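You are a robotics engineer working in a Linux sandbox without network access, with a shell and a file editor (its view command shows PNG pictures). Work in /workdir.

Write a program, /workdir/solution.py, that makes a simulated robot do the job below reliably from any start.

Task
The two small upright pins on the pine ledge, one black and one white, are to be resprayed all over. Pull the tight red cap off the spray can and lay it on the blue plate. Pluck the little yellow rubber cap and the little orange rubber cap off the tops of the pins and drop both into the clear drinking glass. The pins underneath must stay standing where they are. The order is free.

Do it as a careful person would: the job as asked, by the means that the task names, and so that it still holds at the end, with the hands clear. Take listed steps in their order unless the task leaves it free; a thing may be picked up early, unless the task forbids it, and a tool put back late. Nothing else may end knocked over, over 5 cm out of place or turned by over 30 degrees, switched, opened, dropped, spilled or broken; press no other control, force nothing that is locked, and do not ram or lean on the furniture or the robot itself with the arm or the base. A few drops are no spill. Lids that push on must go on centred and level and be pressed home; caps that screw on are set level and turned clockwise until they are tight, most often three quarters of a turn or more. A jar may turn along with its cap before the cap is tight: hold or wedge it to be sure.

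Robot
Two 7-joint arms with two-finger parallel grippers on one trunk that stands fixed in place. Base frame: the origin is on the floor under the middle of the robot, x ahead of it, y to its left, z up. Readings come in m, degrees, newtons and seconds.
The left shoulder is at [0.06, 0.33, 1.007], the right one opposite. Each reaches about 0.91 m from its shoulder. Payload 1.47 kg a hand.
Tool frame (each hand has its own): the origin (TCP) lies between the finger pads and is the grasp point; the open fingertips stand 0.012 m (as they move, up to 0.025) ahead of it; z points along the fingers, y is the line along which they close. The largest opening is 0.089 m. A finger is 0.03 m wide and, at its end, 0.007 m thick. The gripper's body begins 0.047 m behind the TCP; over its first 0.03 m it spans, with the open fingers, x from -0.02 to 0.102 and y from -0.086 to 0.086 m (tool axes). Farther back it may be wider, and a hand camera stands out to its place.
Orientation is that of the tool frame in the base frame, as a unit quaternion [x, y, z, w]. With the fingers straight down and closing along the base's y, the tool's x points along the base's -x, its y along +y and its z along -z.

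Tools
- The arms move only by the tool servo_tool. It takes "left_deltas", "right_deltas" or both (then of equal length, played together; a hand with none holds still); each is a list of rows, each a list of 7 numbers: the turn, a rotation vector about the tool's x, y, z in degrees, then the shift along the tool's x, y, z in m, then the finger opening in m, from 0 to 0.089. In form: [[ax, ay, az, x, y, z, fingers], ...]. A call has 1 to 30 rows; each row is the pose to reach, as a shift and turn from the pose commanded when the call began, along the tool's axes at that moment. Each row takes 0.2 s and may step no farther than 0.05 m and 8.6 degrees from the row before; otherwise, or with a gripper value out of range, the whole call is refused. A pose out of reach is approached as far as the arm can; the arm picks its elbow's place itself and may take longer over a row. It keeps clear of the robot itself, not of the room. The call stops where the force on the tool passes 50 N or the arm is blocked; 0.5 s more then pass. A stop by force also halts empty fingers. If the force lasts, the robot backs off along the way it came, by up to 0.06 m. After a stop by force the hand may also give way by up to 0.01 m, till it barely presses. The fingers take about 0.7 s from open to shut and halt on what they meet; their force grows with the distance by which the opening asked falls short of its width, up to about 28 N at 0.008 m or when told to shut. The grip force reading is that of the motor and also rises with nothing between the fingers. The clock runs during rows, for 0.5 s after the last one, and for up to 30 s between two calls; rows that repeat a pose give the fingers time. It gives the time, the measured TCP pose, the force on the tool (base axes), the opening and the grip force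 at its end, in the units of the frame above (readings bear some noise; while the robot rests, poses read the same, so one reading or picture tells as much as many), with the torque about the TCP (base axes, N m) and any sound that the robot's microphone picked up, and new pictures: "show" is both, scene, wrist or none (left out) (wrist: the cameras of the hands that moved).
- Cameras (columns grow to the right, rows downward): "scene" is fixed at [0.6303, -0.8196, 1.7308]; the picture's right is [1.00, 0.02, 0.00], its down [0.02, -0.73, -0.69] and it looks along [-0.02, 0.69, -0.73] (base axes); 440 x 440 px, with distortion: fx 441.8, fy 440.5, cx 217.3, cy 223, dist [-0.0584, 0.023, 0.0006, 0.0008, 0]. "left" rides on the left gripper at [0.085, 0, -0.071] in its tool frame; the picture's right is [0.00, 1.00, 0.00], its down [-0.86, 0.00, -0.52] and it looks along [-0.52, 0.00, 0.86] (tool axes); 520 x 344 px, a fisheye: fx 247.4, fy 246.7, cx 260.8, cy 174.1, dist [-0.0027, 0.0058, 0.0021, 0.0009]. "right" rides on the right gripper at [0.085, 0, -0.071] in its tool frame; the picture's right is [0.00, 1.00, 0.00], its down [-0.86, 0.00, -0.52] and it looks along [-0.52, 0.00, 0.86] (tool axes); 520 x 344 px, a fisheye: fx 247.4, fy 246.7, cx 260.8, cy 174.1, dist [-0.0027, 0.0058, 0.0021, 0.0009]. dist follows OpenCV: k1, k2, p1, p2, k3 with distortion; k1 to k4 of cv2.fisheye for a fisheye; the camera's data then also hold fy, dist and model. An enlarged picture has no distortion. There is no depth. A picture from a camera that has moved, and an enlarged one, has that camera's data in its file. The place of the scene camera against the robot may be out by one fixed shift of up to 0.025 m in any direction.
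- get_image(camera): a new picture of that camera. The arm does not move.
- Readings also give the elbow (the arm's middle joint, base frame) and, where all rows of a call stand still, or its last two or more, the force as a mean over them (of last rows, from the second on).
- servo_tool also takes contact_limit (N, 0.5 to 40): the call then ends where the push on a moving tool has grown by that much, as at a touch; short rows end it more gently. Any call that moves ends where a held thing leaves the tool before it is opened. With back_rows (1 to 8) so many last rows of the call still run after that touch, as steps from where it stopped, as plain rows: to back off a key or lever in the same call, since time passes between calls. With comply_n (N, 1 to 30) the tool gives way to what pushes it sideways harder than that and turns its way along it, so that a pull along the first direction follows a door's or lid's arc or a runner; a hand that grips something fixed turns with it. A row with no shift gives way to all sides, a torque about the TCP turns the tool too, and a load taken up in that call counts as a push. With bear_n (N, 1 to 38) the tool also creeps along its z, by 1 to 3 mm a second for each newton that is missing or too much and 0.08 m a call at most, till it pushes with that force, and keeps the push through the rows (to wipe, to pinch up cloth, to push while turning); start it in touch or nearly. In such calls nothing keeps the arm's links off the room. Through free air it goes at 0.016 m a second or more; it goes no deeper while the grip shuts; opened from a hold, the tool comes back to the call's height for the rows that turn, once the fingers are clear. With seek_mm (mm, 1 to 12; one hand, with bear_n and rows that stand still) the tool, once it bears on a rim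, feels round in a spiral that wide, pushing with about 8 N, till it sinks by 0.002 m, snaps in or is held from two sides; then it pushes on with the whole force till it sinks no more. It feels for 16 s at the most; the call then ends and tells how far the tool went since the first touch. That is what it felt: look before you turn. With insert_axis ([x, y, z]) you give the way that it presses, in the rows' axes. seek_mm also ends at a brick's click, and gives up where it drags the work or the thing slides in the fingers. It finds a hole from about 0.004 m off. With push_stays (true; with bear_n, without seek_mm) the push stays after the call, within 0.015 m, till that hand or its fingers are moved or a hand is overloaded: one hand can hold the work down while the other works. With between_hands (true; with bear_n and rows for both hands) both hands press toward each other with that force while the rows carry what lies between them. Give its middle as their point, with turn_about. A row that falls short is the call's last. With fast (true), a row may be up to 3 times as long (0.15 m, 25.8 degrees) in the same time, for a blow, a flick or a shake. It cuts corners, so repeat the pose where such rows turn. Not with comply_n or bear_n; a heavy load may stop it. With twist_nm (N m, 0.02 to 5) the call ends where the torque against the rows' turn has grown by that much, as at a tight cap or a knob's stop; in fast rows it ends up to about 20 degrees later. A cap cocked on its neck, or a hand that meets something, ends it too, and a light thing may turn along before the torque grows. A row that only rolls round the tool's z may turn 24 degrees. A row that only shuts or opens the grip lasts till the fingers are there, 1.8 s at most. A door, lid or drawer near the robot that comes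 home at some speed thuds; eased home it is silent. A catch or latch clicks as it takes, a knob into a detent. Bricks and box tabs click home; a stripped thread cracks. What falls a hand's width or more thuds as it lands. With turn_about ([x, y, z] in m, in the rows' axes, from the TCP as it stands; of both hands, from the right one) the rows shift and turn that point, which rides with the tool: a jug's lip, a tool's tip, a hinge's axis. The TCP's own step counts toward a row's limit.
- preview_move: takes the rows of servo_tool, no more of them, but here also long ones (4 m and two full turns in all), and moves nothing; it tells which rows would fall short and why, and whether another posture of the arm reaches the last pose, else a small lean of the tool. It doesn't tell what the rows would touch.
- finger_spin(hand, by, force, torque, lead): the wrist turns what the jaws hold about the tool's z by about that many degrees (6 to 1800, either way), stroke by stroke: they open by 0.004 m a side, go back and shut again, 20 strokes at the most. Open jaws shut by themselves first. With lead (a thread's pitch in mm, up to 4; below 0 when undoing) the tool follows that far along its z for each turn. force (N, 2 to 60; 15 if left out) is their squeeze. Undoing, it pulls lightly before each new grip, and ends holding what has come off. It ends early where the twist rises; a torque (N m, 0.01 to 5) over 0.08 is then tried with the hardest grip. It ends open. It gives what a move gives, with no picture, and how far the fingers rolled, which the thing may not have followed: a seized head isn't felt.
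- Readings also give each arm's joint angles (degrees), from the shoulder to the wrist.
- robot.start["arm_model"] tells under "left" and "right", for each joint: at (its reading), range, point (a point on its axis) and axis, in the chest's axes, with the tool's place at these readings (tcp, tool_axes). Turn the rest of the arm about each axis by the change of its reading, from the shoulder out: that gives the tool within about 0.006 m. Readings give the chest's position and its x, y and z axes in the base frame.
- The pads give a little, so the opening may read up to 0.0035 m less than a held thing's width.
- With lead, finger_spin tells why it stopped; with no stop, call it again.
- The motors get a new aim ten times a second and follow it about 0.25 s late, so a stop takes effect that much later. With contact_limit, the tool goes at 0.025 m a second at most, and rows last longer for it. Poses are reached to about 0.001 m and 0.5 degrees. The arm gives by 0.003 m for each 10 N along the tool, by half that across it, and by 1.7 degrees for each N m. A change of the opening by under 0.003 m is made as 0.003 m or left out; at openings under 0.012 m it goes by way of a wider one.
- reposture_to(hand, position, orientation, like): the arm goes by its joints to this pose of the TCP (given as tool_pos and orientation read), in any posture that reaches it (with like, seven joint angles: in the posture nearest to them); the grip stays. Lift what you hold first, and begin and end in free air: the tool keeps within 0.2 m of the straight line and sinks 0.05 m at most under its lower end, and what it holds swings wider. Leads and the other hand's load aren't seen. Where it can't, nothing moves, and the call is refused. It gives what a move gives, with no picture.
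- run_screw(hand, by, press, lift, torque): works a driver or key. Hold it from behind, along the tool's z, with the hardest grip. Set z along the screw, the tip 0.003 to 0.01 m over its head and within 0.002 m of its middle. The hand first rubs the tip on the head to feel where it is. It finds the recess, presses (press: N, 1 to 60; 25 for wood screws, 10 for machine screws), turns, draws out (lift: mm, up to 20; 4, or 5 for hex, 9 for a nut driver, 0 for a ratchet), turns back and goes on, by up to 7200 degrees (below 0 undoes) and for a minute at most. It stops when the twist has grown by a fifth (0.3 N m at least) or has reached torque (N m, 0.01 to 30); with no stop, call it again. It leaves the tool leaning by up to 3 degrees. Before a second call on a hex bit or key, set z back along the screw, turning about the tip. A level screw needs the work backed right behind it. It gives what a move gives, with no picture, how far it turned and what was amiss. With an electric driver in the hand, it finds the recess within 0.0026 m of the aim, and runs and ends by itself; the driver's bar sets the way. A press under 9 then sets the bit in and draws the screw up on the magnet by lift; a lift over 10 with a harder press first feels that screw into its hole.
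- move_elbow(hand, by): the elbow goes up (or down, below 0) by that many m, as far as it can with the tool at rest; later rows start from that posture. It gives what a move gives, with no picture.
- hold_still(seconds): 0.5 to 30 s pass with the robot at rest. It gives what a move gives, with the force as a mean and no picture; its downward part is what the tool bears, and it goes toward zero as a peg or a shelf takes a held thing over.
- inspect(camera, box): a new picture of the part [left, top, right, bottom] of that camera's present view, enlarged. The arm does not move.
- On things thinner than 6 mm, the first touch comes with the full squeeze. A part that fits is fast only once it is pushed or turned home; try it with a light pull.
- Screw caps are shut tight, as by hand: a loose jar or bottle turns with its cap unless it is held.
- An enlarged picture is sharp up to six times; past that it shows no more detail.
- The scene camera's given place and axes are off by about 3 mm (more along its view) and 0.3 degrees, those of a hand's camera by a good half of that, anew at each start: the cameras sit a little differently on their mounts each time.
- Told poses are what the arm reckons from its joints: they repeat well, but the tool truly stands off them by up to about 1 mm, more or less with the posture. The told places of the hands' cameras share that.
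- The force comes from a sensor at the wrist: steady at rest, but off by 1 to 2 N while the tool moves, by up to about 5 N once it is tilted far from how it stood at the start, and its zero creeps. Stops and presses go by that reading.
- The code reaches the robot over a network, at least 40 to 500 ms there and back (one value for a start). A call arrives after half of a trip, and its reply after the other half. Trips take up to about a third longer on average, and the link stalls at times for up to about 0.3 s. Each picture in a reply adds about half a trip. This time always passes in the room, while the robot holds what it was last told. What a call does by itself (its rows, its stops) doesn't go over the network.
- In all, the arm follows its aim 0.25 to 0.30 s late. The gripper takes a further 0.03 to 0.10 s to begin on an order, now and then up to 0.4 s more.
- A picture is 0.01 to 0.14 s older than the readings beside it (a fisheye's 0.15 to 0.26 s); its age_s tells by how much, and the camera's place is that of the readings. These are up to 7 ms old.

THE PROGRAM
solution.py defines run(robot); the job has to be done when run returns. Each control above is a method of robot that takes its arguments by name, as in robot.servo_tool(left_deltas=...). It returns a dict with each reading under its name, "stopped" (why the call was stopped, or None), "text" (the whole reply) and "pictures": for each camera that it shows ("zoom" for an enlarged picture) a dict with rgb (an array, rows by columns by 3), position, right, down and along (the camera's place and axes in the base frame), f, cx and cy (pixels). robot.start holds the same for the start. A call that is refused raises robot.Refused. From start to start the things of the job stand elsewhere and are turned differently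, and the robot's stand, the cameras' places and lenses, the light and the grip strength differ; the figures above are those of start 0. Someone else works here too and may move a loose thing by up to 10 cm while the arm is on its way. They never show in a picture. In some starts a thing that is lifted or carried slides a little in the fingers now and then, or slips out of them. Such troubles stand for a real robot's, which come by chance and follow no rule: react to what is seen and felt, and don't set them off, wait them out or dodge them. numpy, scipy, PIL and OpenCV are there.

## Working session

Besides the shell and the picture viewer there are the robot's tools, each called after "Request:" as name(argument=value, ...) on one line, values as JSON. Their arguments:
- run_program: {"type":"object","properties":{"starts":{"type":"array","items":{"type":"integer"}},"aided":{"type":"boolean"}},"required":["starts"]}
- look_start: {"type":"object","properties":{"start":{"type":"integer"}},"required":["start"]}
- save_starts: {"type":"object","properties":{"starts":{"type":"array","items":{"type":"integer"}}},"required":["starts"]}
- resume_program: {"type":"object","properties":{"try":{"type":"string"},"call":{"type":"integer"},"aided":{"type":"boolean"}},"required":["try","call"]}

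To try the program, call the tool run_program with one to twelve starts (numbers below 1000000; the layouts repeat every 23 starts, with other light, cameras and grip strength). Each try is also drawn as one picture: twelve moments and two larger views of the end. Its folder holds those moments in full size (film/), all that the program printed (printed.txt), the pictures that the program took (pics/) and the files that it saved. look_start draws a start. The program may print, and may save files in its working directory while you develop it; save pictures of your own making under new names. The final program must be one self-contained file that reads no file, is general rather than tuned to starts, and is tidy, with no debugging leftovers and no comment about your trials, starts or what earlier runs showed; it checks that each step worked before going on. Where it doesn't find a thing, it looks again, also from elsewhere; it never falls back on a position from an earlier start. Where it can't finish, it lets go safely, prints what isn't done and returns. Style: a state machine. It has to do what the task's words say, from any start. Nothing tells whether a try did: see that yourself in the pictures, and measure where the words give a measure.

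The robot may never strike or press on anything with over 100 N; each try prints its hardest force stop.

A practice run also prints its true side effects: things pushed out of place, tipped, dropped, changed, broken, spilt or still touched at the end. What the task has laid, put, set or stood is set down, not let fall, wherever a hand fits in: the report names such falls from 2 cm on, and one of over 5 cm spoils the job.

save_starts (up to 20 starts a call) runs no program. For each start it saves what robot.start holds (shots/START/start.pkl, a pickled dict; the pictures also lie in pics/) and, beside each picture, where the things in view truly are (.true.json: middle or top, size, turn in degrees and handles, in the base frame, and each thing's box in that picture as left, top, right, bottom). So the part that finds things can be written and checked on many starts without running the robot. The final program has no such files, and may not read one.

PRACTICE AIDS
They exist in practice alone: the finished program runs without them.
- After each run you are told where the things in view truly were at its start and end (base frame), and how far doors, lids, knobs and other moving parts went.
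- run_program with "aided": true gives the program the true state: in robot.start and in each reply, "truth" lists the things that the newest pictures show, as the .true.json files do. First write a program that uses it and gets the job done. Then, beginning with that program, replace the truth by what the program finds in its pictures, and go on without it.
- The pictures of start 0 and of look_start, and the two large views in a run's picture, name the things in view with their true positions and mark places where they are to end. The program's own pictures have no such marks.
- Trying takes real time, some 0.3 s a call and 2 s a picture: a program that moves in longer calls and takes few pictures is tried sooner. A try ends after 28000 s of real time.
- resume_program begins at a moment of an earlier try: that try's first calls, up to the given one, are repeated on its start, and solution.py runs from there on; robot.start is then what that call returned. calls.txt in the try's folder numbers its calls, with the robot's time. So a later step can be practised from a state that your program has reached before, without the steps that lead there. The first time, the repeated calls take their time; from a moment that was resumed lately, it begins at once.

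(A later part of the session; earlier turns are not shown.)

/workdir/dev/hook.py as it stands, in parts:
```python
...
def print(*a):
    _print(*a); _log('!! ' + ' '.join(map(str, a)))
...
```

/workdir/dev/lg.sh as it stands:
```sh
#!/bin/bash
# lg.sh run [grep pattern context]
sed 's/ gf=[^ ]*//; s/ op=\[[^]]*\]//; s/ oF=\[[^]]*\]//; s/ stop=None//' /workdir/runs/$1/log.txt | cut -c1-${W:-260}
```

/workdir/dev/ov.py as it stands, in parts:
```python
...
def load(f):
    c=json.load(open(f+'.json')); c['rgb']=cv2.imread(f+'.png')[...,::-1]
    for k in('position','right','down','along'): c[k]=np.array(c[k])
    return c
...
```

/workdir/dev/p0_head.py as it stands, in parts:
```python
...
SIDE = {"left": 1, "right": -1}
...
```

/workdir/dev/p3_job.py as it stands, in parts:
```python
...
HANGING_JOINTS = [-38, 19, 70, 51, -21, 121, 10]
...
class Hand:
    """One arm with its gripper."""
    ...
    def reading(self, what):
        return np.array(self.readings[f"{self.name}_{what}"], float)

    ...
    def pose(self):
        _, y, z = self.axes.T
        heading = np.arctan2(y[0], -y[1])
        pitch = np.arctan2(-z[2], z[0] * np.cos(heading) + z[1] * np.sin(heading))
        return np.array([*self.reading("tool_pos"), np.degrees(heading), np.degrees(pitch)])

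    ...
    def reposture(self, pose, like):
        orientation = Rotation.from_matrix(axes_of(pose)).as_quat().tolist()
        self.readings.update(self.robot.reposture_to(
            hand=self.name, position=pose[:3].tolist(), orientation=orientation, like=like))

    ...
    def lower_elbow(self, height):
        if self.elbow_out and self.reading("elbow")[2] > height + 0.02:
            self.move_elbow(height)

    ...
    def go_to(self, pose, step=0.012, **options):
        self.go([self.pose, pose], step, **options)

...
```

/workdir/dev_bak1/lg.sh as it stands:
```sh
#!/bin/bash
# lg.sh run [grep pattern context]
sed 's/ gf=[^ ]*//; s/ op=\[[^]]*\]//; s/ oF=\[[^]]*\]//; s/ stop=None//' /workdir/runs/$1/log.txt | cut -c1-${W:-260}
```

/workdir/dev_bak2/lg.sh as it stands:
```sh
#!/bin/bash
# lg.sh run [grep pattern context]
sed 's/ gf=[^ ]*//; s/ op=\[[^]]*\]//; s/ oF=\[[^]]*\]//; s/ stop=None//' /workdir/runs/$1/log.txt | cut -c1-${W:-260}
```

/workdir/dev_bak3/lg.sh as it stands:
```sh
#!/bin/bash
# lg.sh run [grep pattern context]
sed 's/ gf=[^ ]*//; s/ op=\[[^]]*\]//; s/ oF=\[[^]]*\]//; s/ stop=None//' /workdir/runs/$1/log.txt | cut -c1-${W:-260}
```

```bash
cd /workdir && W=170 dev/lg.sh 017_start135 | grep -v "^  #" | grep -v "glance\|plate:\|glass:" | head -150
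```

```text
== wake task=ledge t=0 #0
== measure_ledge task=ledge t=31 #10
== survey task=ledge t=31 #12
   see#18 right can: [0.8913 0.0738] err=[-5.7 -4.2] s=[0.97]
   see#25 right yellow cap: [ 0.7157 -0.1693] err=[-4.3 -1.3] z=0.925/0.925 s=[0.74, 0.96, 0.66]
   see#26 right orange cap: [ 0.7153 -0.2493] err=[-4.7 -1.3] z=0.925/0.925 s=[0.88, 1.0, 0.65]
== choose task=survey t=36 #26
== pluck_cap task=yellow cap t=36 #26
   see#30 right yellow cap: [ 0.717  -0.1687] err=[-3.  -0.7] z=0.925/0.925 s=[0.72]
   see#32 right yellow cap: [ 0.7173 -0.1687] err=[-2.7 -0.7] z=0.925/0.925 s=[0.65]
   at yellow cap: right [ 0.7098 -0.17    0.9281 13.7201 40.0619]
== drop_cap task=yellow cap t=60 #35
!! yellow cap: the yellow cap slipped out of the fingers
== recover task=yellow cap t=64 #38
== survey task=yellow cap t=64 #38
   see#42 right can: [0.8913 0.0738] err=[-5.7 -4.2] s=[0.97]
   see#47 right yellow cap: [ 0.767 -0.22 ] err=[-5. -1.] z=0.895/0.895 s=[0.79, 0.74, 0.0, 0.1, 0.88, 0.86]
   see#48 right orange cap: [ 0.7157 -0.2497] err=[-4.3 -1.7] z=0.925/0.925 s=[0.89, 1.0]
== choose task=survey t=69 #48
== pluck_cap task=yellow cap t=69 #48
   see#52 right yellow cap: [ 0.7697 -0.2207] err=[-2.3 -1.7] z=0.895/0.895 s=[0.58, 0.0, 0.43]
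   see#54 right yellow cap: [ 0.773  -0.2193] err=[ 1.  -0.3] z=0.895/0.895 s=[0.7, 0.0, 0.35]
   at yellow cap: right [ 0.7668 -0.2205  0.9204  8.6721 54.7287]
== drop_cap task=yellow cap t=92 #57
     TEXT heard: thud
== survey task=yellow cap t=100 #63
   see#68 right can: [0.8951 0.0758] err=[-1.9 -2.2] s=[0.96]
   see#71 right yellow cap: in glass s=[]
   see#72 right orange cap: [ 0.7153 -0.2497] err=[-4.7 -1.7] z=0.925/0.925 s=[0.87, 1.0]
== choose task=survey t=106 #72
== pluck_cap task=orange cap t=106 #72
   see#75 right orange cap: [ 0.717  -0.2483] err=[-3.  -0.3] z=0.925/0.925 s=[0.89]
   see#77 right orange cap: [ 0.7173 -0.2487] err=[-2.7 -0.7] z=0.925/0.925 s=[0.86]
   at orange cap: right [ 0.7099 -0.2497  0.9291  6.7681 40.0966]
== drop_cap task=orange cap t=126 #80
!! orange cap: the orange cap slipped out of the fingers
== recover task=orange cap t=134 #84
== survey task=orange cap t=134 #84
   see#88 right can: [0.8951 0.0758] err=[-1.9 -2.2] s=[0.97]
   see#93 right orange cap: [ 0.893  -0.2133] err=[ 0.  -2.3] z=0.895/0.895 s=[0.58, 0.55, -0.01, 0.7, 0.62]
== choose task=survey t=139 #93
!! making room: no way to move the can
== recover task=making room t=139 #93
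== survey task=making room t=139 #93
   see#95 right can: [0.8951 0.0758] err=[-1.9 -2.2] s=[0.97]
   see#99 right orange cap: [ 0.893  -0.2133] err=[ 0.  -2.3] z=0.895/0.895 s=[0.58, 0.55, -0.01, 0.69, 0.63]
== choose task=survey t=139 #99
!! making room: no way to move the can
== recover task=making room t=139 #99
== survey task=making room t=139 #99
   see#101 right can: [0.8951 0.0758] err=[-1.9 -2.2] s=[0.97]
   see#105 right orange cap: [ 0.893  -0.2133] err=[ 0.  -2.3] z=0.895/0.895 s=[0.59, 0.55, -0.01, 0.72, 0.63]
== choose task=survey t=139 #105
!! making room: no way to move the can
== recover task=making room t=139 #105
== survey task=making room t=139 #105
   see#107 right can: [0.8951 0.0758] err=[-1.9 -2.2] s=[0.97]
   see#111 right orange cap: [ 0.893  -0.2133] err=[ 0.  -2.3] z=0.895/0.895 s=[0.58, 0.55, -0.01, 0.71, 0.62]
== choose task=survey t=139 #111
!! making room: no way to move the can
== recover task=making room t=139 #111
== survey task=making room t=139 #111
   see#113 right can: [0.8951 0.0758] err=[-1.9 -2.2] s=[0.97]
   see#117 right orange cap: [ 0.893  -0.2133] err=[ 0.  -2.3] z=0.895/0.895 s=[0.58, 0.54, -0.01, 0.71, 0.62]
== choose task=survey t=139 #117
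!! making room: no way to move the can
== recover task=making room t=139 #117
== survey task=making room t=139 #117
   see#119 right can: [0.8951 0.0758] err=[-1.9 -2.2] s=[0.97]
   see#122 right orange cap: [ 0.893  -0.2133] err=[ 0.  -2.3] z=0.895/0.895 s=[0.59, 0.54, -0.01, 0.72, 0.62]
== choose task=survey t=139 #122
!! making room: no way to move the can
== recover task=making room t=139 #122
== survey task=making room t=139 #122
   see#124 right can: [0.8951 0.0758] err=[-1.9 -2.2] s=[0.97]
   see#128 right orange cap: [ 0.893  -0.2133] err=[ 0.  -2.3] z=0.895/0.895 s=[0.6, 0.54, -0.0, 0.72, 0.62]
== choose task=survey t=139 #128
!! making room: no way to move the can
== recover task=making room t=139 #128
== survey task=making room t=139 #128
   see#130 right can: [0.8951 0.0758] err=[-1.9 -2.2] s=[0.97]
   see#134 right orange cap: [ 0.893  -0.2133] err=[ 0.  -2.3] z=0.895/0.895 s=[0.6, 0.55, -0.02, 0.72, 0.64]
== choose task=survey t=139 #134
== carry_can task=lid t=139 #134
   see#137 left can: [0.8971 0.0793] err=[0.1 1.3] s=[0.55]
   see#139 left can: [0.8986 0.0783] err=[1.6 0.3] s=[0.44, 0.56]
   at can: left [  0.8892   0.0823   1.0117 -27.3596  26.0588]
== survey task=lid t=225 #160
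   MOVED spray can [0.897 0.078 0.974] -> [ 0.705 -0.07   0.974]
   MOVED lid [0.897 0.078 1.058] -> [ 0.705 -0.07   1.058]
   see#165 right can: [ 0.7062 -0.0699] err=[1.2 0.1] s=[0.89]
   see#169 right orange cap: [ 0.893  -0.2133] err=[ 0.  -2.3] z=0.895/0.895 s=[0.57, 0.55, -0.0, 0.69, 0.62]
== choose task=survey t=232 #169
== pluck_cap task=orange cap t=232 #169
   see#173 right orange cap: [ 0.8947 -0.2087] err=[1.7 2.3] z=0.895/0.895 s=[0.41, 0.38]
!! orange cap: no way to reach a rubber cap
== recover task=orange cap t=247 #173
== survey task=orange cap t=247 #173
   see#178 right can: [ 0.7062 -0.0699] err=[1.2 0.1] s=[0.9]
   see#182 right orange cap: [ 0.893  -0.2133] err=[ 0.  -2.3] z=0.895/0.895 s=[0.57, 0.54, -0.0, 0.69, 0.62]
== choose task=survey t=254 #182
== pluck_cap task=orange cap t=254 #182
   see#185 right orange cap: [ 0.894  -0.2083] err=[1.  2.7] z=0.895/0.895 s=[0.42, 0.48]
   see#189 right orange cap: [ 0.8933 -0.209 ] err=[0.3 2. ] z=0.895/0.895 s=[0.48, 0.07, 0.52]
   at orange cap: right [ 0.8883 -0.2153  0.9181 47.9211 34.9547]
== drop_cap task=orange cap t=276 #192
== survey task=orange cap t=289 #203
   see#208 right can: [ 0.7062 -0.0699] err=[1.2 0.1] s=[0.89]
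   see#211 right orange cap: in glass s=[]
== choose task=survey t=296 #211
== hold_can task=lid t=296 #211
   see#214 left can: [ 0.7045 -0.0687] err=[-0.5  1.3] s=[0.13, 0.88]
   see#216 left can: [ 0.7064 -0.0689] err=[1.4 1.1] s=[0.08, 0.85]
   at can: left [  0.6964  -0.0668   0.9405 -11.7906   5.9607]
== pull_lid task=lid t=314 #218
   see#222 right lid: [ 0.702  -0.0702] err=[-3.  -0.2] s=[0.87]
   see#226 right lid: [ 0.702 -0.07 ] err=[-3. -1.] s=[1.0]
   at lid: right [ 0.7003 -0.0708  1.0665 21.8805 42.0186]
== lay_lid task=lid t=334 #230
   MOVED lid [ 0.705 -0.069  1.058] -> [ 0.851 -0.411  0.95 ]
== recover task=lid t=350 #236
== survey task=lid t=356 #239
   see#247 right can: [ 0.702 -0.07 ] err=[-3.  0.] s=[0.82]
   see#248 right lid: [ 0.8484 -0.41  ] err=[-2.6  1. ] s=[0.94, 0.0]
== choose task=survey t=369 #248
== carry_can task=can t=369 #248
   see#251 left can: [ 0.706  -0.0678] err=[1.  2.2] s=[0.89]
   MOVED lid [ 0.851 -0.411  0.95 ] -> [ 0.851 -0.41   0.917]
   see#253 left can: [ 0.706  -0.0691] err=[1.  0.9] s=[0.68]
   at can: left [  0.6978  -0.0633   1.0119 -31.9558  25.9642]
     TEXT left hand out of reach, approached as far as the arm can: row 3 (row 3: the arm is stretched; short by 0.007 m and 0.0 degrees)
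     TEXT left hand out of reach, approached as far as the arm can: row 1 (row 1: the arm is stretched; short by 0.006 m and 0.0 degrees)
     TEXT left hand out of reach, approached as far as the arm can: row 1 (row 1: the arm is stretched; short by 0.006 m and 0.0 degrees)
     TEXT left hand out of reach, approached as far as the arm can: row 1 (row 1: the arm is stretched; short by 0.005 m and 0.0 degrees)
     TEXT left hand out of reach, approached as far as the arm can: row 1 (row 1: the arm is stretched; short by 0.005 m and 0.0 degrees)
     TEXT left hand out of reach, approached as far as the arm can: row 2 (row 2: the arm is stretched; short by 0.008 m and 0.0 degrees)
     TEXT left hand out of reach, approached as far as the arm can: row 1 (row 1: the arm is stretched; short by 0.005 m and 0.0 degrees)
     TEXT left hand out of reach, approached as far as the arm can: row 1 (row 1: the arm is stretched; short by 0.005 m and 0.0 degrees)
     TEXT left hand out of reach, approached as far as the arm can: row 2 (row 2: the arm is stretched; short by 0.008 m and 0.0 degrees)
     TEXT left hand out of reach, approached as far as the arm can: row 1 (row 1: the arm is stretched; short by 0.005 m and 0.0 degrees)
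     TEXT left hand out of reach, approached as far as the arm can: row 1 (row 1: the arm is stretched; short by 0.005 m and 0.0 degrees)
     TEXT left hand out of reach, approached as far as the arm can: row 1 (row 1: the arm is stretched; short by 0.004 m and 0.0 degrees)
== survey task=can t=411 #274
   MOVED spray can [ 0.705 -0.07   0.974] -> [ 0.795 -0.044  0.974]
   see#279 right can: [ 0.7936 -0.0442] err=[-1.4 -0.2] s=[0.8]
   see#280 right lid: [ 0.8482 -0.4098] err=[-2.8  0.2] s=[0.94, 0.0]
== choose task=survey t=418 #280
== finish task=survey t=418 #280
!! Done.
ledge 0.6460000000000002 0.9940000000000005 -0.5279999999999997 tubs (np.float64(0.6780000000000003), np.float64(0.8140000000000004), np.float64(0.028000000000000195))
```

```bash
cd /workdir && W=200 dev/lg.sh 017_start135 | sed -n '/^== carry_can task=can/,/^== survey task=can/p'; W=200 dev/lg.sh 016_start112 | sed -n '/^== carry_can task=can/,/^== survey task=can/p' | cut -c1-150
```

```text
== carry_can task=can t=369 #248
  #250 t=377.6 left n=15 p=[ 0.6251 -0.0208  1.0507] F=[0.9, 0.0, 0.2] gap=0.0889 q=[51, 16, -16, 98, 146, -4, -141]
   see#251 left can: [ 0.706  -0.0678] err=[1.  2.2] s=[0.89]
  #252 t=381.5 left n=6 p=[ 0.67   -0.0455  1.0273] F=[0.7, 0.3, -0.1] gap=0.0889 q=[44, 26, -8, 88, 138, -4, -133]
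   MOVED lid [ 0.851 -0.411  0.95 ] -> [ 0.851 -0.41   0.917]
   glance#253 glass: [ 0.9313 -0.1557] err=[1.3 1.3] s=[0.45]
   see#253 left can: [ 0.706  -0.0691] err=[1.  0.9] s=[0.68]
  #254 t=384.6 left n=5 p=[ 0.6978 -0.0633  1.0119] F=[0.5, -0.2, -0.2] gap=0.0889 q=[40, 33, -4, 79, 133, -5, -130]
   at can: left [  0.6978  -0.0633   1.0119 -31.9558  25.9642]
  #255 t=386.0 left n=2 p=[ 0.6977 -0.0633  1.012 ] F=[0.5, -0.1, 0.0] gap=0.0651 q=[39, 33, -2, 79, 132, -6, -129]
  #256 t=388.0 left n=6 p=[ 0.6975 -0.0638  1.0267] F=[0.5, 0.0, -4.0] gap=0.0651 q=[36, 33, 3, 78, 128, -9, -128]
  #258 t=390.5 left n=4 p=[ 0.7165 -0.0628  1.0257] F=[0.8, 0.0, -4.1] gap=0.0651 q=[28, 37, 14, 73, 122, -12, -127]
  #259 t=392.1 left n=4 p=[ 0.7364 -0.0627  1.0269] F=[1.0, 0.1, -3.9] gap=0.0651 q=[18, 44, 31, 63, 115, -20, -132]
  #260 t=393.8 left n=4 p=[ 0.7557 -0.0626  1.0259] F=[0.8, 0.1, -4.0] gap=0.0651 q=[15, 54, 44, 50, 114, -27, -144]
  #261 t=395.3 left n=4 p=[ 0.768  -0.0613  1.0257] F=[1.3, 0.6, -4.2] gap=0.0651 q=[19, 67, 65, 26, 106, -38, -162]
     TEXT left hand out of reach, approached as far as the arm can: row 3 (row 3: the arm is stretched; short by 0.007 m and 0.0 degrees)
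  #262 t=396.4 left n=5 p=[ 0.7692 -0.0612  1.026 ] F=[0.8, -0.1, -4.2] gap=0.0651 q=[18, 67, 64, 28, 106, -37, -161]
     TEXT left hand out of reach, approached as far as the arm can: row 1 (row 1: the arm is stretched; short by 0.006 m and 0.0 degrees)
  #263 t=397.4 left n=7 p=[ 0.7698 -0.0605  1.0263] F=[0.6, 0.1, -4.0] gap=0.0651 q=[18, 67, 65, 28, 105, -37, -161]
     TEXT left hand out of reach, approached as far as the arm can: row 1 (row 1: the arm is stretched; short by 0.006 m and 0.0 degrees)
  #264 t=398.5 left n=10 p=[ 0.7703 -0.0593  1.0259] F=[0.6, -0.3, -4.0] gap=0.0651 q=[18, 67, 65, 29, 105, -37, -161]
     TEXT left hand out of reach, approached as far as the arm can: row 1 (row 1: the arm is stretched; short by 0.005 m and 0.0 degrees)
  #265 t=399.5 left n=12 p=[ 0.7717 -0.0581  1.0261] F=[0.7, -0.3, -3.7] gap=0.0651 q=[18, 67, 66, 28, 103, -37, -160]
     TEXT left hand out of reach, approached as far as the arm can: row 1 (row 1: the arm is stretched; short by 0.005 m and 0.0 degrees)
  #266 t=400.7 left n=15 p=[ 0.7761 -0.0536  1.0256] F=[0.4, 0.2, -4.2] gap=0.0651 q=[16, 68, 69, 29, 100, -37, -160]
     TEXT left hand out of reach, approached as far as the arm can: row 2 (row 2: the arm is stretched; short by 0.008 m and 0.0 degrees)
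  #267 t=401.7 left n=16 p=[ 0.7768 -0.0522  1.025 ] F=[1.0, -0.2, -4.1] gap=0.0651 q=[16, 67, 68, 30, 101, -37, -160]
     TEXT left hand out of reach, approached as far as the arm can: row 1 (row 1: the arm is stretched; short by 0.005 m and 0.0 degrees)
  #268 t=402.8 left n=19 p=[ 0.7772 -0.0507  1.0253] F=[0.6, 0.2, -3.8] gap=0.0651 q=[16, 67, 68, 30, 101, -37, -160]
     TEXT left hand out of reach, approached as far as the arm can: row 1 (row 1: the arm is stretched; short by 0.005 m and 0.0 degrees)
  #269 t=404.0 left n=20 p=[ 0.7814 -0.0451  1.0245] F=[0.6, 0.0, -4.1] gap=0.0651 q=[13, 69, 77, 32, 92, -39, -158]
     TEXT left hand out of reach, approached as far as the arm can: row 2 (row 2: the arm is stretched; short by 0.008 m and 0.0 degrees)
  #270 t=405.3 left n=21 p=[ 0.7821 -0.043   1.0244] F=[1.0, 0.1, -3.7] gap=0.0651 q=[14, 70, 79, 31, 91, -40, -160]
     TEXT left hand out of reach, approached as far as the arm can: row 1 (row 1: the arm is stretched; short by 0.005 m and 0.0 degrees)
  #271 t=406.3 left n=23 p=[ 0.7835 -0.0418  1.0234] F=[0.8, 0.1, -4.2] gap=0.0651 q=[13, 70, 79, 32, 91, -39, -159]
     TEXT left hand out of reach, approached as far as the arm can: row 1 (row 1: the arm is stretched; short by 0.005 m and 0.0 degrees)
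  #272 t=407.4 left n=25 p=[ 0.7853 -0.0384  1.0221] F=[1.1, 0.0, -3.9] gap=0.0651 q=[12, 70, 79, 33, 90, -39, -158]
     TEXT left hand out of reach, approached as far as the arm can: row 1 (row 1: the arm is stretched; short by 0.004 m and 0.0 degrees)
  #273 t=409.4 left n=13 p=[ 0.7847 -0.0378  1.0124] F=[0.9, 0.2, -2.7] gap=0.0651 q=[8, 68, 76, 44, 86, -37, -148] stop=stopped in row 6 (left hand): the force on the tool changed by as much as was a
  #274 t=411.0 left n=2 p=[ 0.7857 -0.0383  1.0122] F=[1.0, 0.3, 0.0] gap=0.0889 q=[9, 69, 77, 40, 88, -37, -151]
== survey task=can t=411 #274
== carry_can task=can t=231 #147
  #149 t=237.1 left n=16 p=[ 0.6367 -0.0407  1.0494] F=[-1.2, 0.7, -0.8] gap=0.0889 q=[-38, 64, 92, 109, -122, 42, 68]
  #150 t=238.2 left n=2 p=[ 0.6355 -0.0418  1.0527] F=[-1.4, 0.6, -0.6] gap=0.0889 q=[-37, 64, 93, 109, -121, 42, 68]
   MOVED lid [ 0.855 -0.41   0.951] -> [ 0.855 -0.41   0.917]
   see#151 left can: [ 0.7113 -0.0903] err=[-1.7  1.7] s=[0.91]
  #152 t=241.7 left n=6 p=[ 0.6759 -0.0674  1.0269] F=[-1.0, 0.9, -0.8] gap=0.0889 q=[-28, 68, 87, 99, -125, 39, 67]
   see#153 left can: [ 0.7119 -0.0901] err=[-1.1  1.9] s=[0.7]
  #154 t=244.5 left n=4 p=[ 0.7028 -0.0847  1.0124] F=[-1.1, 1.0, -0.9] gap=0.0889 q=[-22, 70, 84, 91, -124, 38, 64]
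   at can: left [  0.7028  -0.0847   1.0124 -32.8502  26.1076]
  #155 t=246.1 left n=2 p=[ 0.7028 -0.0848  1.0124] F=[-1.6, 0.1, -0.6] gap=0.0654 q=[-22, 70, 84, 91, -124, 38, 64]
  #156 t=248.0 left n=6 p=[ 0.7031 -0.0842  1.0258] F=[-1.3, 0.8, -4.7] gap=0.0654 q=[-22, 70, 86, 90, -123, 39, 62]
  #158 t=250.3 left n=4 p=[ 0.7198 -0.0803  1.0264] F=[-1.3, 1.0, -4.7] gap=0.0654 q=[-21, 71, 85, 87, -121, 38, 59]
  #159 t=251.9 left n=4 p=[ 0.7364 -0.0765  1.0255] F=[-1.2, 0.9, -4.6] gap=0.0654 q=[-20, 72, 84, 83, -120, 36, 56]
  #160 t=253.4 left n=4 p=[ 0.7544 -0.0727  1.0259] F=[-1.8, 0.8, -4.8] gap=0.0654 q=[-18, 73, 84, 79, -118, 35, 52]
  #161 t=254.9 left n=4 p=[ 0.7706 -0.0683  1.0262] F=[-1.1, 1.3, -4.8] gap=0.0654 q=[-16, 75, 83, 74, -115, 33, 48]
  #162 t=256.5 left n=4 p=[ 0.7868 -0.0653  1.0264] F=[-1.1, 0.9, -4.6] gap=0.0654 q=[-14, 76, 83, 70, -112, 33, 44]
  #163 t=258.0 left n=4 p=[ 0.8041 -0.0611  1.0253] F=[-1.2, 1.2, -4.8] gap=0.0654 q=[-12, 78, 85, 65, -112, 32, 39]
  #164 t=259.6 left n=4 p=[ 0.8167 -0.0484  1.0267] F=[-1.0, 1.0, -4.7] gap=0.0654 q=[-12, 79, 85, 62, -108, 31, 34]
  #165 t=261.1 left n=4 p=[ 0.8283 -0.0354  1.0253] F=[-1.3, 0.7, -4.7] gap=0.0654 q=[-12, 80, 85, 60, -106, 31, 31]
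  #166 t=262.7 left n=4 p=[ 0.8408 -0.0234  1.0259] F=[-1.3, 0.8, -4.7] gap=0.0654 q=[-11, 81, 86, 57, -104, 30, 26]
  #167 t=264.2 left n=4 p=[ 0.8525 -0.0113  1.0267] F=[-1.3, 0.9, -4.5] gap=0.0654 q=[-10, 82, 87, 54, -100, 30, 21]
  #168 t=265.8 left n=4 p=[0.8648 0.0021 1.0257] F=[-1.4, 0.7, -4.4] gap=0.0654 q=[-9, 83, 88, 50, -97, 30, 16]
  #169 t=267.3 left n=4 p=[0.8694 0.0182 1.027 ] F=[-1.4, 0.8, -4.6] gap=0.0654 q=[-11, 83, 88, 51, -97, 30, 15]
  #170 t=268.8 left n=4 p=[0.8733 0.0342 1.0264] F=[-1.3, 0.7, -4.6] gap=0.0654 q=[-13, 83, 88, 52, -95, 30, 13]
  #171 t=270.4 left n=4 p=[0.8778 0.0516 1.0259] F=[-1.1, 0.9, -4.4] gap=0.0654 q=[-14, 85, 91, 52, -95, 31, 9]
  #172 t=272.0 left n=4 p=[0.8817 0.0681 1.0265] F=[-1.2, 0.6, -4.6] gap=0.0654 q=[-16, 85, 92, 53, -93, 31, 7]
  #173 t=273.5 left n=4 p=[0.8858 0.0843 1.0264] F=[-1.1, 0.7, -4.9] gap=0.0654 q=[-17, 85, 92, 53, -92, 30, 6]
  #174 t=275.7 left n=13 p=[0.8857 0.0841 1.0127] F=[-1.2, 0.9, -3.2] gap=0.0654 q=[-18, 86, 91, 54, -93, 29, 7] stop=stopped in row 8 (left hand): th
  #175 t=277.0 left n=2 p=[0.8856 0.084  1.0128] F=[-1.2, 1.2, -0.6] gap=0.0889 q=[-18, 86, 90, 54, -93, 29, 6]
== survey task=can t=277 #175
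```

```bash
cd /workdir && W=200 dev/lg.sh 017_start135 | sed -n '/^== carry_can task=lid/,/^== carry_can task=can/p' | grep " left \|^==" | grep -v "see#" | cut -c1-170 | sed -n '18,60p'; grep -h "reposture_to" runs/01[5-7]*/log.txt | grep -v "t=[0-9][0-9]\?\.[0-9] " | cut -c1-120
```

```text
  #154 t=214.1 left n=4 p=[ 0.7747 -0.0629  1.0257] F=[0.8, -0.1, -3.8] gap=0.0661 q=[35, 42, -4, 80, 32, -7, -27]
  #155 t=215.9 left n=4 p=[ 0.7553 -0.0634  1.0251] F=[0.3, 0.2, -3.6] gap=0.0661 q=[37, 39, -4, 86, 32, -10, -27]
  #156 t=217.6 left n=4 p=[ 0.7356 -0.0647  1.0261] F=[0.8, -0.2, -3.7] gap=0.0661 q=[38, 36, -4, 91, 33, -12, -27]
  #157 t=219.2 left n=4 p=[ 0.7163 -0.0653  1.0253] F=[0.5, -0.3, -3.6] gap=0.0661 q=[39, 33, -3, 95, 34, -14, -27]
  #158 t=220.8 left n=4 p=[ 0.6969 -0.0655  1.026 ] F=[0.6, -0.5, -3.7] gap=0.0661 q=[40, 30, -2, 100, 34, -16, -27]
  #159 t=223.1 left n=13 p=[ 0.6968 -0.0656  1.0121] F=[0.7, 0.1, -1.8] gap=0.0661 q=[37, 31, 2, 101, 32, -18, -26] stop=stopped in row 7 (left hand): the force on the to
  #160 t=224.8 left n=2 p=[ 0.6968 -0.0657  1.0121] F=[0.7, -0.1, 0.3] gap=0.0886 q=[37, 31, 1, 101, 32, -18, -26]
== survey task=lid t=225 #160
  #161 t=227.5 left n=9 p=[ 0.6244 -0.0282  1.0532] F=[0.7, -0.3, 0.3] gap=0.0886 q=[38, 14, 2, 119, 34, -20, -28]
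  #163 t=232.5 left n=15 p=[0.5057 0.2394 1.2305] F=[1.0, -0.5, 0.7] gap=0.0886 q=[145, 44, -152, 130, 59, 49, -51]
  #164 t=238.2 reposture_to left q=[-27, -42, 24, 130, 54, 44, -48] elbow=[-0.074, 0.2369, 1.2559]
== choose task=survey t=232 #169
== pluck_cap task=orange cap t=232 #169
== recover task=orange cap t=247 #173
== survey task=orange cap t=247 #173
  #177 t=255.4 reposture_to left q=[-27, -42, 24, 130, 54, 44, -48] elbow=[-0.074, 0.2381, 1.2561]
== choose task=survey t=254 #182
== pluck_cap task=orange cap t=254 #182
== drop_cap task=orange cap t=276 #192
== survey task=orange cap t=289 #203
  #207 t=297.0 reposture_to left q=[-27, -42, 24, 130, 53, 44, -48] elbow=[-0.074, 0.2379, 1.256]
== choose task=survey t=296 #211
== hold_can task=lid t=296 #211
  #213 t=304.9 left n=18 p=[ 0.6087 -0.0492  0.9486] F=[0.7, 0.3, -0.3] gap=0.0886 q=[-72, -93, 95, 103, 170, 7, -76]
  #215 t=308.6 left n=6 p=[ 0.6599 -0.0592  0.9441] F=[0.2, 0.3, -0.1] gap=0.0886 q=[-82, -97, 94, 92, 163, 6, -66]
  #217 t=311.9 left n=5 p=[ 0.6964 -0.0668  0.9405] F=[0.8, 0.4, -0.2] gap=0.0886 q=[-90, -97, 93, 82, 161, 4, -65]
   at can: left [  0.6964  -0.0668   0.9405 -11.7906   5.9607]
  #218 t=313.5 left n=2 p=[ 0.6963 -0.0668  0.9404] F=[-0.1, 0.1, 0.3] gap=0.0655 q=[-90, -97, 93, 82, 161, 4, -65]
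== pull_lid task=lid t=314 #218
== lay_lid task=lid t=334 #230
== recover task=lid t=350 #236
  #238 t=354.2 left n=20 p=[ 0.6963 -0.067   0.9399] F=[0.9, 0.1, 0.4] gap=0.0655 q=[-90, -97, 93, 82, 160, 5, -64] stop=stopped in row 3 (left hand): the force on the to
  #239 t=355.7 left n=2 p=[ 0.6963 -0.067   0.9399] F=[0.7, 0.2, -0.2] gap=0.0889 q=[-90, -97, 93, 82, 160, 5, -64]
== survey task=lid t=356 #239
  #243 t=364.6 left n=9 p=[ 0.6087 -0.048   0.9513] F=[0.9, 0.5, -0.2] gap=0.0889 q=[-71, -96, 94, 104, 162, 8, -66]
  #245 t=369.3 left n=18 p=[0.5064 0.2409 1.2295] F=[0.7, -0.1, 0.0] gap=0.0889 q=[-51, -51, 34, 128, 70, 60, -57]
  #246 t=370.8 reposture_to left q=[-27, -42, 23, 130, 53, 44, -48] elbow=[-0.073, 0.2399, 1.2581]
== choose task=survey t=369 #248
== carry_can task=can t=369 #248
  #97 t=162.5 reposture_to right q=[-39, -51, 18, 118, -137, -61, 148] elbow=[-0.0818, -0.1949, 1.2309] stop=None
  #67 t=107.5 reposture_to left q=[-27, -42, 23, 131, 54, 44, -48] elbow=[-0.0739, 0.2389, 1.256] stop=None
  #87 t=139.9 reposture_to left q=[-27, -42, 23, 131, 54, 44, -48] elbow=[-0.074, 0.2391, 1.2571] stop=None
  #94 t=145.9 reposture_to left q=[-27, -42, 23, 131, 54, 44, -48] elbow=[-0.074, 0.2391, 1.2571] stop=None
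  #100 t=150.9 reposture_to left q=[-27, -42, 23, 131, 54, 44, -48] elbow=[-0.074, 0.2391, 1.2571] stop=None
  #106 t=156.0 reposture_to left q=[-27, -42, 23, 131, 54, 44, -48] elbow=[-0.074, 0.2391, 1.2571] stop=None
  #112 t=161.1 reposture_to left q=[-27, -42, 23, 131, 54, 44, -48] elbow=[-0.074, 0.2391, 1.2571] stop=None
  #118 t=166.2 reposture_to left q=[-27, -42, 23, 131, 54, 44, -48] elbow=[-0.074, 0.2391, 1.2571] stop=None
  #123 t=170.6 reposture_to left q=[-27, -42, 23, 131, 54, 44, -48] elbow=[-0.074, 0.2391, 1.2571] stop=None
  #129 t=175.4 reposture_to left q=[-27, -42, 23, 131, 54, 44, -48] elbow=[-0.074, 0.2391, 1.2571] stop=None
  #164 t=238.2 reposture_to left q=[-27, -42, 24, 130, 54, 44, -48] elbow=[-0.074, 0.2369, 1.2559] stop=None
  #177 t=255.4 reposture_to left q=[-27, -42, 24, 130, 54, 44, -48] elbow=[-0.074, 0.2381, 1.2561] stop=None
  #207 t=297.0 reposture_to left q=[-27, -42, 24, 130, 53, 44, -48] elbow=[-0.074, 0.2379, 1.256] stop=None
  #246 t=370.8 reposture_to left q=[-27, -42, 23, 130, 53, 44, -48] elbow=[-0.073, 0.2399, 1.2581] stop=None
  #278 t=421.9 reposture_to left q=[-27, -42, 24, 131, 54, 44, -49] elbow=[-0.0749, 0.2379, 1.256] stop=None
```

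```bash
cd /workdir && W=200 dev/lg.sh 017_start135 | grep " left \|^==" | grep -v "see#" | cut -c1-170 | head -40; W=200 dev/lg.sh 016_start112 | grep " left \|^==" | grep -v "see#" | cut -c1-170 | head -24; grep -l "t=[0-9][0-9][0-9]\.[0-9] reposture" runs/01*/log.txt; python3 -c "
import pickle; s=pickle.load(open('shots/0/start.pkl','rb')); print(s['arm_model']['left']['range'], s['arm_model']['right']['range'])"
```

```text
== wake task=ledge t=0 #0
  #6 t=22.0 left n=29 p=[0.4519 0.3053 1.2615] F=[0.5, -0.1, 0.0] gap=0.0889 q=[3, -4, 0, 71, 0, 113, 12]
  #7 t=23.6 left n=4 p=[0.45   0.2701 1.2696] F=[0.2, 0.1, 0.2] gap=0.0889 q=[6, -2, 2, 68, 0, 115, -1]
  #8 t=25.9 reposture_to left q=[-36, 18, 66, 50, -19, 121, 10] elbow=[0.178, 0.356, 1.2791]
  #9 t=28.2 move_elbow left q=[-38, 20, 73, 50, -23, 122, 12] elbow=[0.182, 0.3619, 1.2758]
  #10 t=31.4 left n=11 p=[0.4605 0.2402 1.23  ] F=[0.6, 0.1, 0.0] gap=0.0889 q=[-41, -56, 26, 134, 64, 60, -54]
== measure_ledge task=ledge t=31 #10
== survey task=ledge t=31 #12
  #16 t=35.8 left n=3 p=[0.5056 0.2401 1.2303] F=[0.6, -0.1, 0.1] gap=0.0889 q=[-45, -49, 32, 129, 66, 56, -55]
  #17 t=37.2 reposture_to left q=[-27, -42, 23, 131, 54, 44, -48] elbow=[-0.0739, 0.239, 1.2571]
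== choose task=survey t=36 #26
== pluck_cap task=yellow cap t=36 #26
== drop_cap task=yellow cap t=60 #35
== recover task=yellow cap t=64 #38
== survey task=yellow cap t=64 #38
  #41 t=69.6 reposture_to left q=[-27, -42, 23, 131, 54, 44, -48] elbow=[-0.0739, 0.2389, 1.256]
== choose task=survey t=69 #48
== pluck_cap task=yellow cap t=69 #48
== drop_cap task=yellow cap t=92 #57
== survey task=yellow cap t=100 #63
  #67 t=107.5 reposture_to left q=[-27, -42, 23, 131, 54, 44, -48] elbow=[-0.0739, 0.2389, 1.256]
== choose task=survey t=106 #72
== pluck_cap task=orange cap t=106 #72
== drop_cap task=orange cap t=126 #80
== recover task=orange cap t=134 #84
== survey task=orange cap t=134 #84
  #87 t=139.9 reposture_to left q=[-27, -42, 23, 131, 54, 44, -48] elbow=[-0.074, 0.2391, 1.2571]
== choose task=survey t=139 #93
== recover task=making room t=139 #93
== survey task=making room t=139 #93
  #94 t=145.9 reposture_to left q=[-27, -42, 23, 131, 54, 44, -48] elbow=[-0.074, 0.2391, 1.2571]
== choose task=survey t=139 #99
== recover task=making room t=139 #99
== survey task=making room t=139 #99
  #100 t=150.9 reposture_to left q=[-27, -42, 23, 131, 54, 44, -48] elbow=[-0.074, 0.2391, 1.2571]
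== choose task=survey t=139 #105
== recover task=making room t=139 #105
== survey task=making room t=139 #105
  #106 t=156.0 reposture_to left q=[-27, -42, 23, 131, 54, 44, -48] elbow=[-0.074, 0.2391, 1.2571]
== choose task=survey t=139 #111
== wake task=ledge t=0 #0
  #6 t=21.0 left n=29 p=[0.4519 0.304  1.261 ] F=[-0.1, -0.1, 0.7] gap=0.0889 q=[0, -4, 4, 71, 0, 113, 12]
  #7 t=22.6 left n=4 p=[0.4498 0.2697 1.2698] F=[-0.1, 0.6, 0.2] gap=0.0889 q=[3, -2, 6, 68, 0, 115, -1]
  #8 t=24.7 reposture_to left q=[-36, 18, 66, 51, -19, 121, 9] elbow=[0.1769, 0.356, 1.28]
  #9 t=26.4 move_elbow left q=[-34, 41, 114, 46, -59, 136, 27] elbow=[0.2321, 0.389, 1.2429]
  #10 t=29.4 left n=11 p=[0.4597 0.2401 1.2304] F=[-0.9, 0.9, -1.0] gap=0.0889 q=[-72, 87, 150, 132, -83, 89, 42]
== measure_ledge task=ledge t=29 #10
== survey task=ledge t=29 #12
  #16 t=33.5 left n=4 p=[0.5099 0.2396 1.2294] F=[-1.3, 0.9, -0.9] gap=0.0889 q=[-69, 86, 144, 127, -89, 87, 40]
== choose task=survey t=34 #25
== pluck_cap task=yellow cap t=34 #25
== drop_cap task=yellow cap t=54 #34
== survey task=yellow cap t=66 #44
== choose task=survey t=73 #52
== pluck_cap task=orange cap t=73 #52
== drop_cap task=orange cap t=88 #60
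== survey task=orange cap t=101 #70
== choose task=survey t=108 #77
== carry_can task=lid t=108 #77
  #79 t=116.7 left n=16 p=[0.8122 0.1148 1.0508] F=[-1.1, 1.0, -0.8] gap=0.0889 q=[-34, 97, 111, 85, -124, 51, 27]
  #82 t=118.4 left n=2 p=[0.813  0.1214 1.0519] F=[-1.2, 0.7, -0.7] gap=0.0889 q=[-35, 97, 111, 85, -123, 50, 26]
  #83 t=121.5 left n=6 p=[0.8568 0.0999 1.028 ] F=[-1.4, 1.1, -0.8] gap=0.0889 q=[-25, 96, 110, 70, -123, 45, 21]
  #85 t=124.3 left n=5 p=[0.8858 0.083  1.0123] F=[-1.8, 0.9, -1.0] gap=0.0889 q=[-16, 96, 110, 56, -120, 40, 15]
   at can: left [  0.8858   0.083    1.0123 -27.5157  25.6506]
runs/016_start132/log.txt
runs/017_start135/log.txt
[[-175.0, 175.0], [-116.0, 118.0], [-175.0, 175.0], [-3.0, 181.0], [-175.0, 175.0], [-95.0, 178.0], [-175.0, 175.0]] [[-175.0, 175.0], [-116.0, 118.0], [-175.0, 175.0], [-3.0, 181.0], [-175.0, 175.0], [-95.0, 178.0], [-175.0, 175.0]]
```

```bash
cd /workdir && for r in runs/01[3-7]*; do echo -n "${r#runs/} "; sed -n '1,/^== measure/p' $r/log.txt | grep move_elbow | sed 's/.*move_elbow //; s/ stop=None//; s/elbow=\[.*, / /' | tr '\n' ' '; echo; done; W=200 dev/lg.sh 016_start132 | grep -B14 -A3 "t=162.5 rep" | grep -v "see#" | cut -c1-150; grep -n -i "elbow" runs/017_start135/calls.txt | head -3
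```

```text
013_start107 right q=[-34, 40, 114, 46, -58, 136, 27]  1.244] left q=[-34, 41, 114, 47, -58, 136, 27]  1.243] 
013_start111 right q=[-34, 41, 114, 46, -58, 136, 27]  1.243] left q=[-34, 41, 114, 46, -59, 136, 27]  1.2428] 
013_start112 right q=[-34, 41, 114, 46, -58, 136, 27]  1.243] left q=[-34, 41, 114, 46, -59, 136, 27]  1.2429] 
013_start113 right q=[-34, 40, 114, 46, -58, 135, 27]  1.244] left q=[-34, 40, 113, 46, -58, 135, 26]  1.2439] 
013_start114 right q=[-34, 41, 114, 46, -58, 136, 27]  1.2431] left q=[-34, 41, 114, 46, -59, 136, 27]  1.243] 
013_start115 right q=[-34, 41, 115, 47, -59, 136, 27]  1.243] left q=[-34, 41, 114, 46, -59, 136, 27]  1.243] 
013_start116 right q=[-35, 40, 113, 46, -58, 135, 26]  1.2441] left q=[-34, 40, 113, 46, -58, 135, 26]  1.244] 
013_start117 right q=[-34, 41, 114, 47, -58, 136, 27]  1.243] left q=[-35, 40, 112, 47, -57, 135, 26]  1.2449] 
013_start118 right q=[-35, 40, 113, 46, -57, 135, 26]  1.2449] left q=[-34, 40, 113, 46, -58, 135, 26]  1.2441] 
013_start119 right q=[-34, 41, 114, 46, -58, 136, 27]  1.243] left q=[-35, 41, 114, 47, -58, 135, 27]  1.243] 
013_start120 right q=[-34, 41, 115, 47, -59, 136, 27]  1.243] left q=[-34, 41, 114, 46, -59, 136, 27]  1.2431] 
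013_start121 right q=[-35, 40, 113, 47, -57, 135, 26]  1.2448] left q=[-36, 39, 110, 47, -55, 134, 26]  1.2469] 
014_start107 
015_start107 right q=[-34, 41, 115, 46, -59, 136, 27]  1.2419] left q=[-35, 40, 113, 46, -57, 135, 26]  1.2439] 
015_start112 right q=[-34, 41, 114, 46, -59, 136, 27]  1.243] left q=[-34, 40, 113, 46, -58, 135, 27]  1.2442] 
015_start118 right q=[-35, 40, 113, 46, -57, 135, 26]  1.2449] left q=[-34, 40, 114, 46, -58, 136, 27]  1.2431] 
015_start122 right q=[-35, 40, 114, 47, -58, 135, 27]  1.244] left q=[-34, 40, 114, 46, -58, 135, 27]  1.2439] 
015_start123 right q=[-34, 41, 115, 46, -59, 136, 27]  1.243] left q=[-34, 41, 114, 47, -58, 136, 27]  1.2432] 
015_start124 right q=[-34, 41, 114, 46, -59, 136, 27]  1.243] left q=[-34, 41, 114, 46, -59, 136, 27]  1.243] 
015_start125 right q=[-35, 40, 114, 46, -58, 135, 26]  1.2439] left q=[-34, 40, 114, 46, -58, 136, 26]  1.2431] 
015_start126 right q=[-34, 41, 114, 46, -59, 136, 27]  1.2429] left q=[-34, 41, 114, 46, -58, 136, 27]  1.2429] 
015_start127 right q=[-34, 41, 114, 46, -58, 136, 27]  1.2428] left q=[-35, 40, 114, 46, -58, 135, 27]  1.2442] 
015_start128 right q=[-35, 40, 113, 47, -57, 135, 26]  1.2449] left q=[-34, 41, 114, 46, -58, 136, 27]  1.243] 
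015_start129 right q=[-36, 19, 68, 50, -20, 121, 10]  1.2782] left q=[-34, 41, 114, 46, -58, 136, 27]  1.2431] 
015_start130 right q=[-35, 40, 114, 47, -58, 135, 27]  1.2441] left q=[-35, 40, 114, 47, -58, 135, 27]  1.2438] 
016_start112 right q=[-34, 41, 114, 46, -58, 136, 27]  1.243] left q=[-34, 41, 114, 46, -59, 136, 27]  1.2429] 
016_start124 right q=[-34, 40, 113, 46, -58, 135, 26]  1.244] left q=[-34, 40, 114, 46, -58, 136, 27]  1.243] 
016_start131 right q=[-35, 40, 112, 47, -57, 135, 26]  1.245] left q=[-35, 40, 113, 46, -58, 135, 27]  1.244] 
016_start132 right q=[-34, 40, 113, 46, -58, 135, 26]  1.2439] left q=[-34, 41, 114, 46, -59, 136, 27]  1.2432] 
016_start133 right q=[-35, 40, 113, 46, -57, 135, 26]  1.2439] left q=[-34, 40, 114, 46, -58, 136, 27]  1.2442] 
016_start134 right q=[-34, 41, 114, 46, -58, 136, 27]  1.2429] left q=[-35, 40, 112, 46, -57, 135, 26]  1.245] 
017_start135 right q=[-35, 40, 113, 46, -58, 135, 26]  1.244] left q=[-38, 20, 73, 50, -23, 122, 12]  1.2758] 
017_start136 right q=[-35, 40, 113, 47, -58, 135, 26]  1.2441] left q=[-34, 40, 113, 46, -58, 135, 27]  1.2442] 
017_start137 right q=[-34, 41, 114, 46, -58, 136, 27]  1.2431] left q=[-34, 40, 114, 46, -58, 136, 27]  1.2441] 
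017_start138 right q=[-33, 41, 115, 46, -60, 136, 27]  1.2418] left q=[-35, 40, 114, 47, -58, 135, 27]  1.244] 
017_start139 right q=[-35, 40, 113, 46, -57, 135, 26]  1.244] left q=[-34, 41, 114, 46, -59, 136, 27]  1.243] 
017_start140 right q=[-34, 41, 115, 46, -59, 136, 27]  1.2421] left q=[-34, 40, 113, 46, -58, 135, 27]  1.2439] 
== lay_lid task=lid t=131 #85
  #87 t=138.7 right n=29 p=[ 0.6275 -0.0722  0.9685] F=[1.4, -0.1, -1.0] gap=0.066 q=[-36, 25, 65, 131, 16, -16, -39]
  #88 t=140.7 right n=7 p=[ 0.6077 -0.1595  0.9587] F=[1.0, -0.3, -0.6] gap=0.066 q=[-35, 13, 61, 141, 28, -28, -31]
   MOVED lid [0.58  0.178 1.058] -> [ 0.611 -0.158  0.951]
   glance#89 glass: [ 0.786  -0.1463] err=[-2.  -0.3] s=[0.42]
  #90 t=144.3 right n=18 p=[ 0.6081 -0.1585  0.9253] F=[0.8, -0.4, 0.5] gap=0.0657 q=[-29, 21, 56, 141, 28, -35, -34] stop=stopped in row 14 (right ha
  #91 t=145.8 right n=2 p=[ 0.6081 -0.1585  0.9253] F=[1.1, -0.3, -0.3] gap=0.0884 q=[-29, 21, 56, 141, 28, -35, -34]
== recover task=lid t=146 #91
  #92 t=148.2 right n=9 p=[ 0.5371 -0.1817  0.978 ] F=[1.1, -0.3, -0.3] gap=0.0884 q=[-103, 14, 131, 154, 35, -27, -35]
  #93 t=149.2 left n=29 p=[0.5677 0.1833 1.0116] F=[0.2, 0.0, 0.6] gap=0.0657 q=[-84, 105, 91, 146, -160, 38, 61] stop=stopped in row 2 (left hand): t
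  #94 t=150.7 left n=2 p=[0.5677 0.1833 1.0117] F=[0.3, -0.2, 0.8] gap=0.0888 q=[-84, 104, 91, 146, -160, 38, 61]
== survey task=lid t=151 #94
  #96 t=154.2 right n=14 p=[ 0.3619 -0.2202  1.2301] F=[1.0, -0.4, -0.3] gap=0.0884 q=[-105, 40, 170, 120, 125, -70, -116]
  #97 t=162.5 reposture_to right q=[-39, -51, 18, 118, -137, -61, 148] elbow=[-0.0818, -0.1949, 1.2309]
  #98 t=164.9 left n=9 p=[0.4872 0.2223 1.0225] F=[0.5, -0.1, 0.4] gap=0.0888 q=[-106, 102, 90, 160, -154, 32, 59]
  #100 t=167.8 left n=11 p=[0.3629 0.2407 1.2308] F=[0.5, -0.4, 0.3] gap=0.0888 q=[-108, 79, 161, 143, -54, 68, 36]
   MOVED lid [ 0.611 -0.158  0.951] -> [ 0.611 -0.158  0.917]
4:4 12.3 s move_elbow
9:9 28.2 s move_elbow
228:228 328.2 s move_elbowsed: can't read runs/014_start107/log.txt: No such file or directory
```

```bash
cd /workdir && cat > dev/e7.py <<'E'
def run(robot):
    readings = dict(robot.start)
    for name in ('left', 'right'):
        h = Hand(robot, name, readings); side = SIDE[name]; rest = h.pose
        q = lambda t: print(name, t, h.reading('joint angles').round(), h.reading('elbow'), h.pose.round(3), readings['clock'])
        q('start')
        if h.elbow_out and h.reading('joint angles')[5] > 0: continue
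        hanging = np.array([0.50, 0.27 * side, 1.27, -10 * side, 90])
        for k in range(3):
            try: h.reposture(hanging, HANGING_JOINTS)
            except robot.Refused as e: print('refused', e)
            q('rep')
        for k in range(2):
            h.lower_elbow(1.24); q('low'); print([l for l in readings['text'].split('\n') if 'elbow' in l][:1])
        h.go_to(rest, 0.04); q('rest')
E
cat dev/p0_head.py dev/p1_plan.py dev/p2_see.py dev/p3_job.py dev/e7.py > solution.py
```

```text
(no output)
```

Request:
resume_program(try="017_start135", call=16)

```text
start 135: the program ran to its end; ended at 46 s after 5 calls; force stops 0; side effects: none; picture: runs/018_start135/film.png
truly, at the start (base frame, m): spray can middle [0.897, 0.078, 0.974], turned 136.0 degrees; side plate middle [0.852, -0.409, 0.895], turned 110.0 degrees; masking cap middle [0.72, -0.168, 0.925], turned 180.0 degrees; tumbler middle [0.93, -0.157, 0.931], turned -18.0 degrees; masking cap middle [0.72, -0.248, 0.925], turned 180.0 degrees; plunger pin middle [0.72, -0.168, 0.9], turned 180.0 degrees; plunger pin middle [0.72, -0.248, 0.9], turned 180.0 degrees; fixings tub middle [0.747, 0.712, 0.935], turned -88.0 degrees; fixings tub middle [0.751, 0.587, 0.935], turned -88.0 degrees; fixings tub middle [0.741, 0.462, 0.935], turned -90.0 degrees; fixings tub middle [0.742, 0.837, 0.935], turned -92.0 degrees
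truly, at the end (base frame, m): spray can middle [0.897, 0.078, 0.974], turned 136.0 degrees; side plate middle [0.852, -0.409, 0.895], turned 110.0 degrees; masking cap middle [0.72, -0.168, 0.925], turned 180.0 degrees; tumbler middle [0.93, -0.157, 0.931], turned -18.0 degrees; masking cap middle [0.72, -0.248, 0.925], turned 180.0 degrees; plunger pin middle [0.72, -0.168, 0.9], turned 180.0 degrees; plunger pin middle [0.72, -0.248, 0.9], turned 180.0 degrees; fixings tub middle [0.748, 0.212, 0.935], turned -90.0 degrees; fixings tub middle [0.747, 0.337, 0.935], turned -91.0 degrees; fixings tub middle [0.745, 0.087, 0.935], turned -90.0 degrees; fixings tub middle [0.741, 0.462, 0.935], turned -90.0 degrees
left start [-45. -49.  32. 129.  66.  56. -55.] [-0.0551  0.1752  1.2339] [  0.506   0.24    1.23  -21.806  33.896] 35.8
left rep [-36.  18.  66.  51. -19. 120.   9.] [0.1759 0.3559 1.2801] [ 0.5    0.27   1.271 -9.984 90.01 ] 38.5
left rep [-36.  18.  66.  51. -19. 121.   9.] [0.176 0.355 1.28 ] [  0.5     0.27    1.27  -10.098  90.02 ] 39.5
left rep [-36.  18.  66.  51. -19. 121.   9.] [0.176 0.355 1.28 ] [  0.5     0.27    1.27  -10.098  90.02 ] 40.6
left low [-35.  40. 114.  47. -58. 135.  27.] [0.2299 0.3898 1.244 ] [ 0.5    0.27   1.27  -9.984 89.896] 42.3
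['left_elbow: [0.2299, 0.3898, 1.244]']
left low [-35.  40. 114.  47. -58. 135.  27.] [0.2299 0.3898 1.244 ] [ 0.5    0.27   1.27  -9.984 89.896] 42.3
['left_elbow: [0.2299, 0.3898, 1.244]']
left rest [-72.  85. 144. 128. -87.  84.  40.] [0.18   0.5942 1.0751] [  0.506   0.24    1.231 -21.977  33.834] 45.4
right start [-72.  74. 143. 128. -90.  88.  57.] [ 0.174  -0.5758  1.1291] [ 0.506 -0.22   1.23   7.946 33.802] 45.4
```

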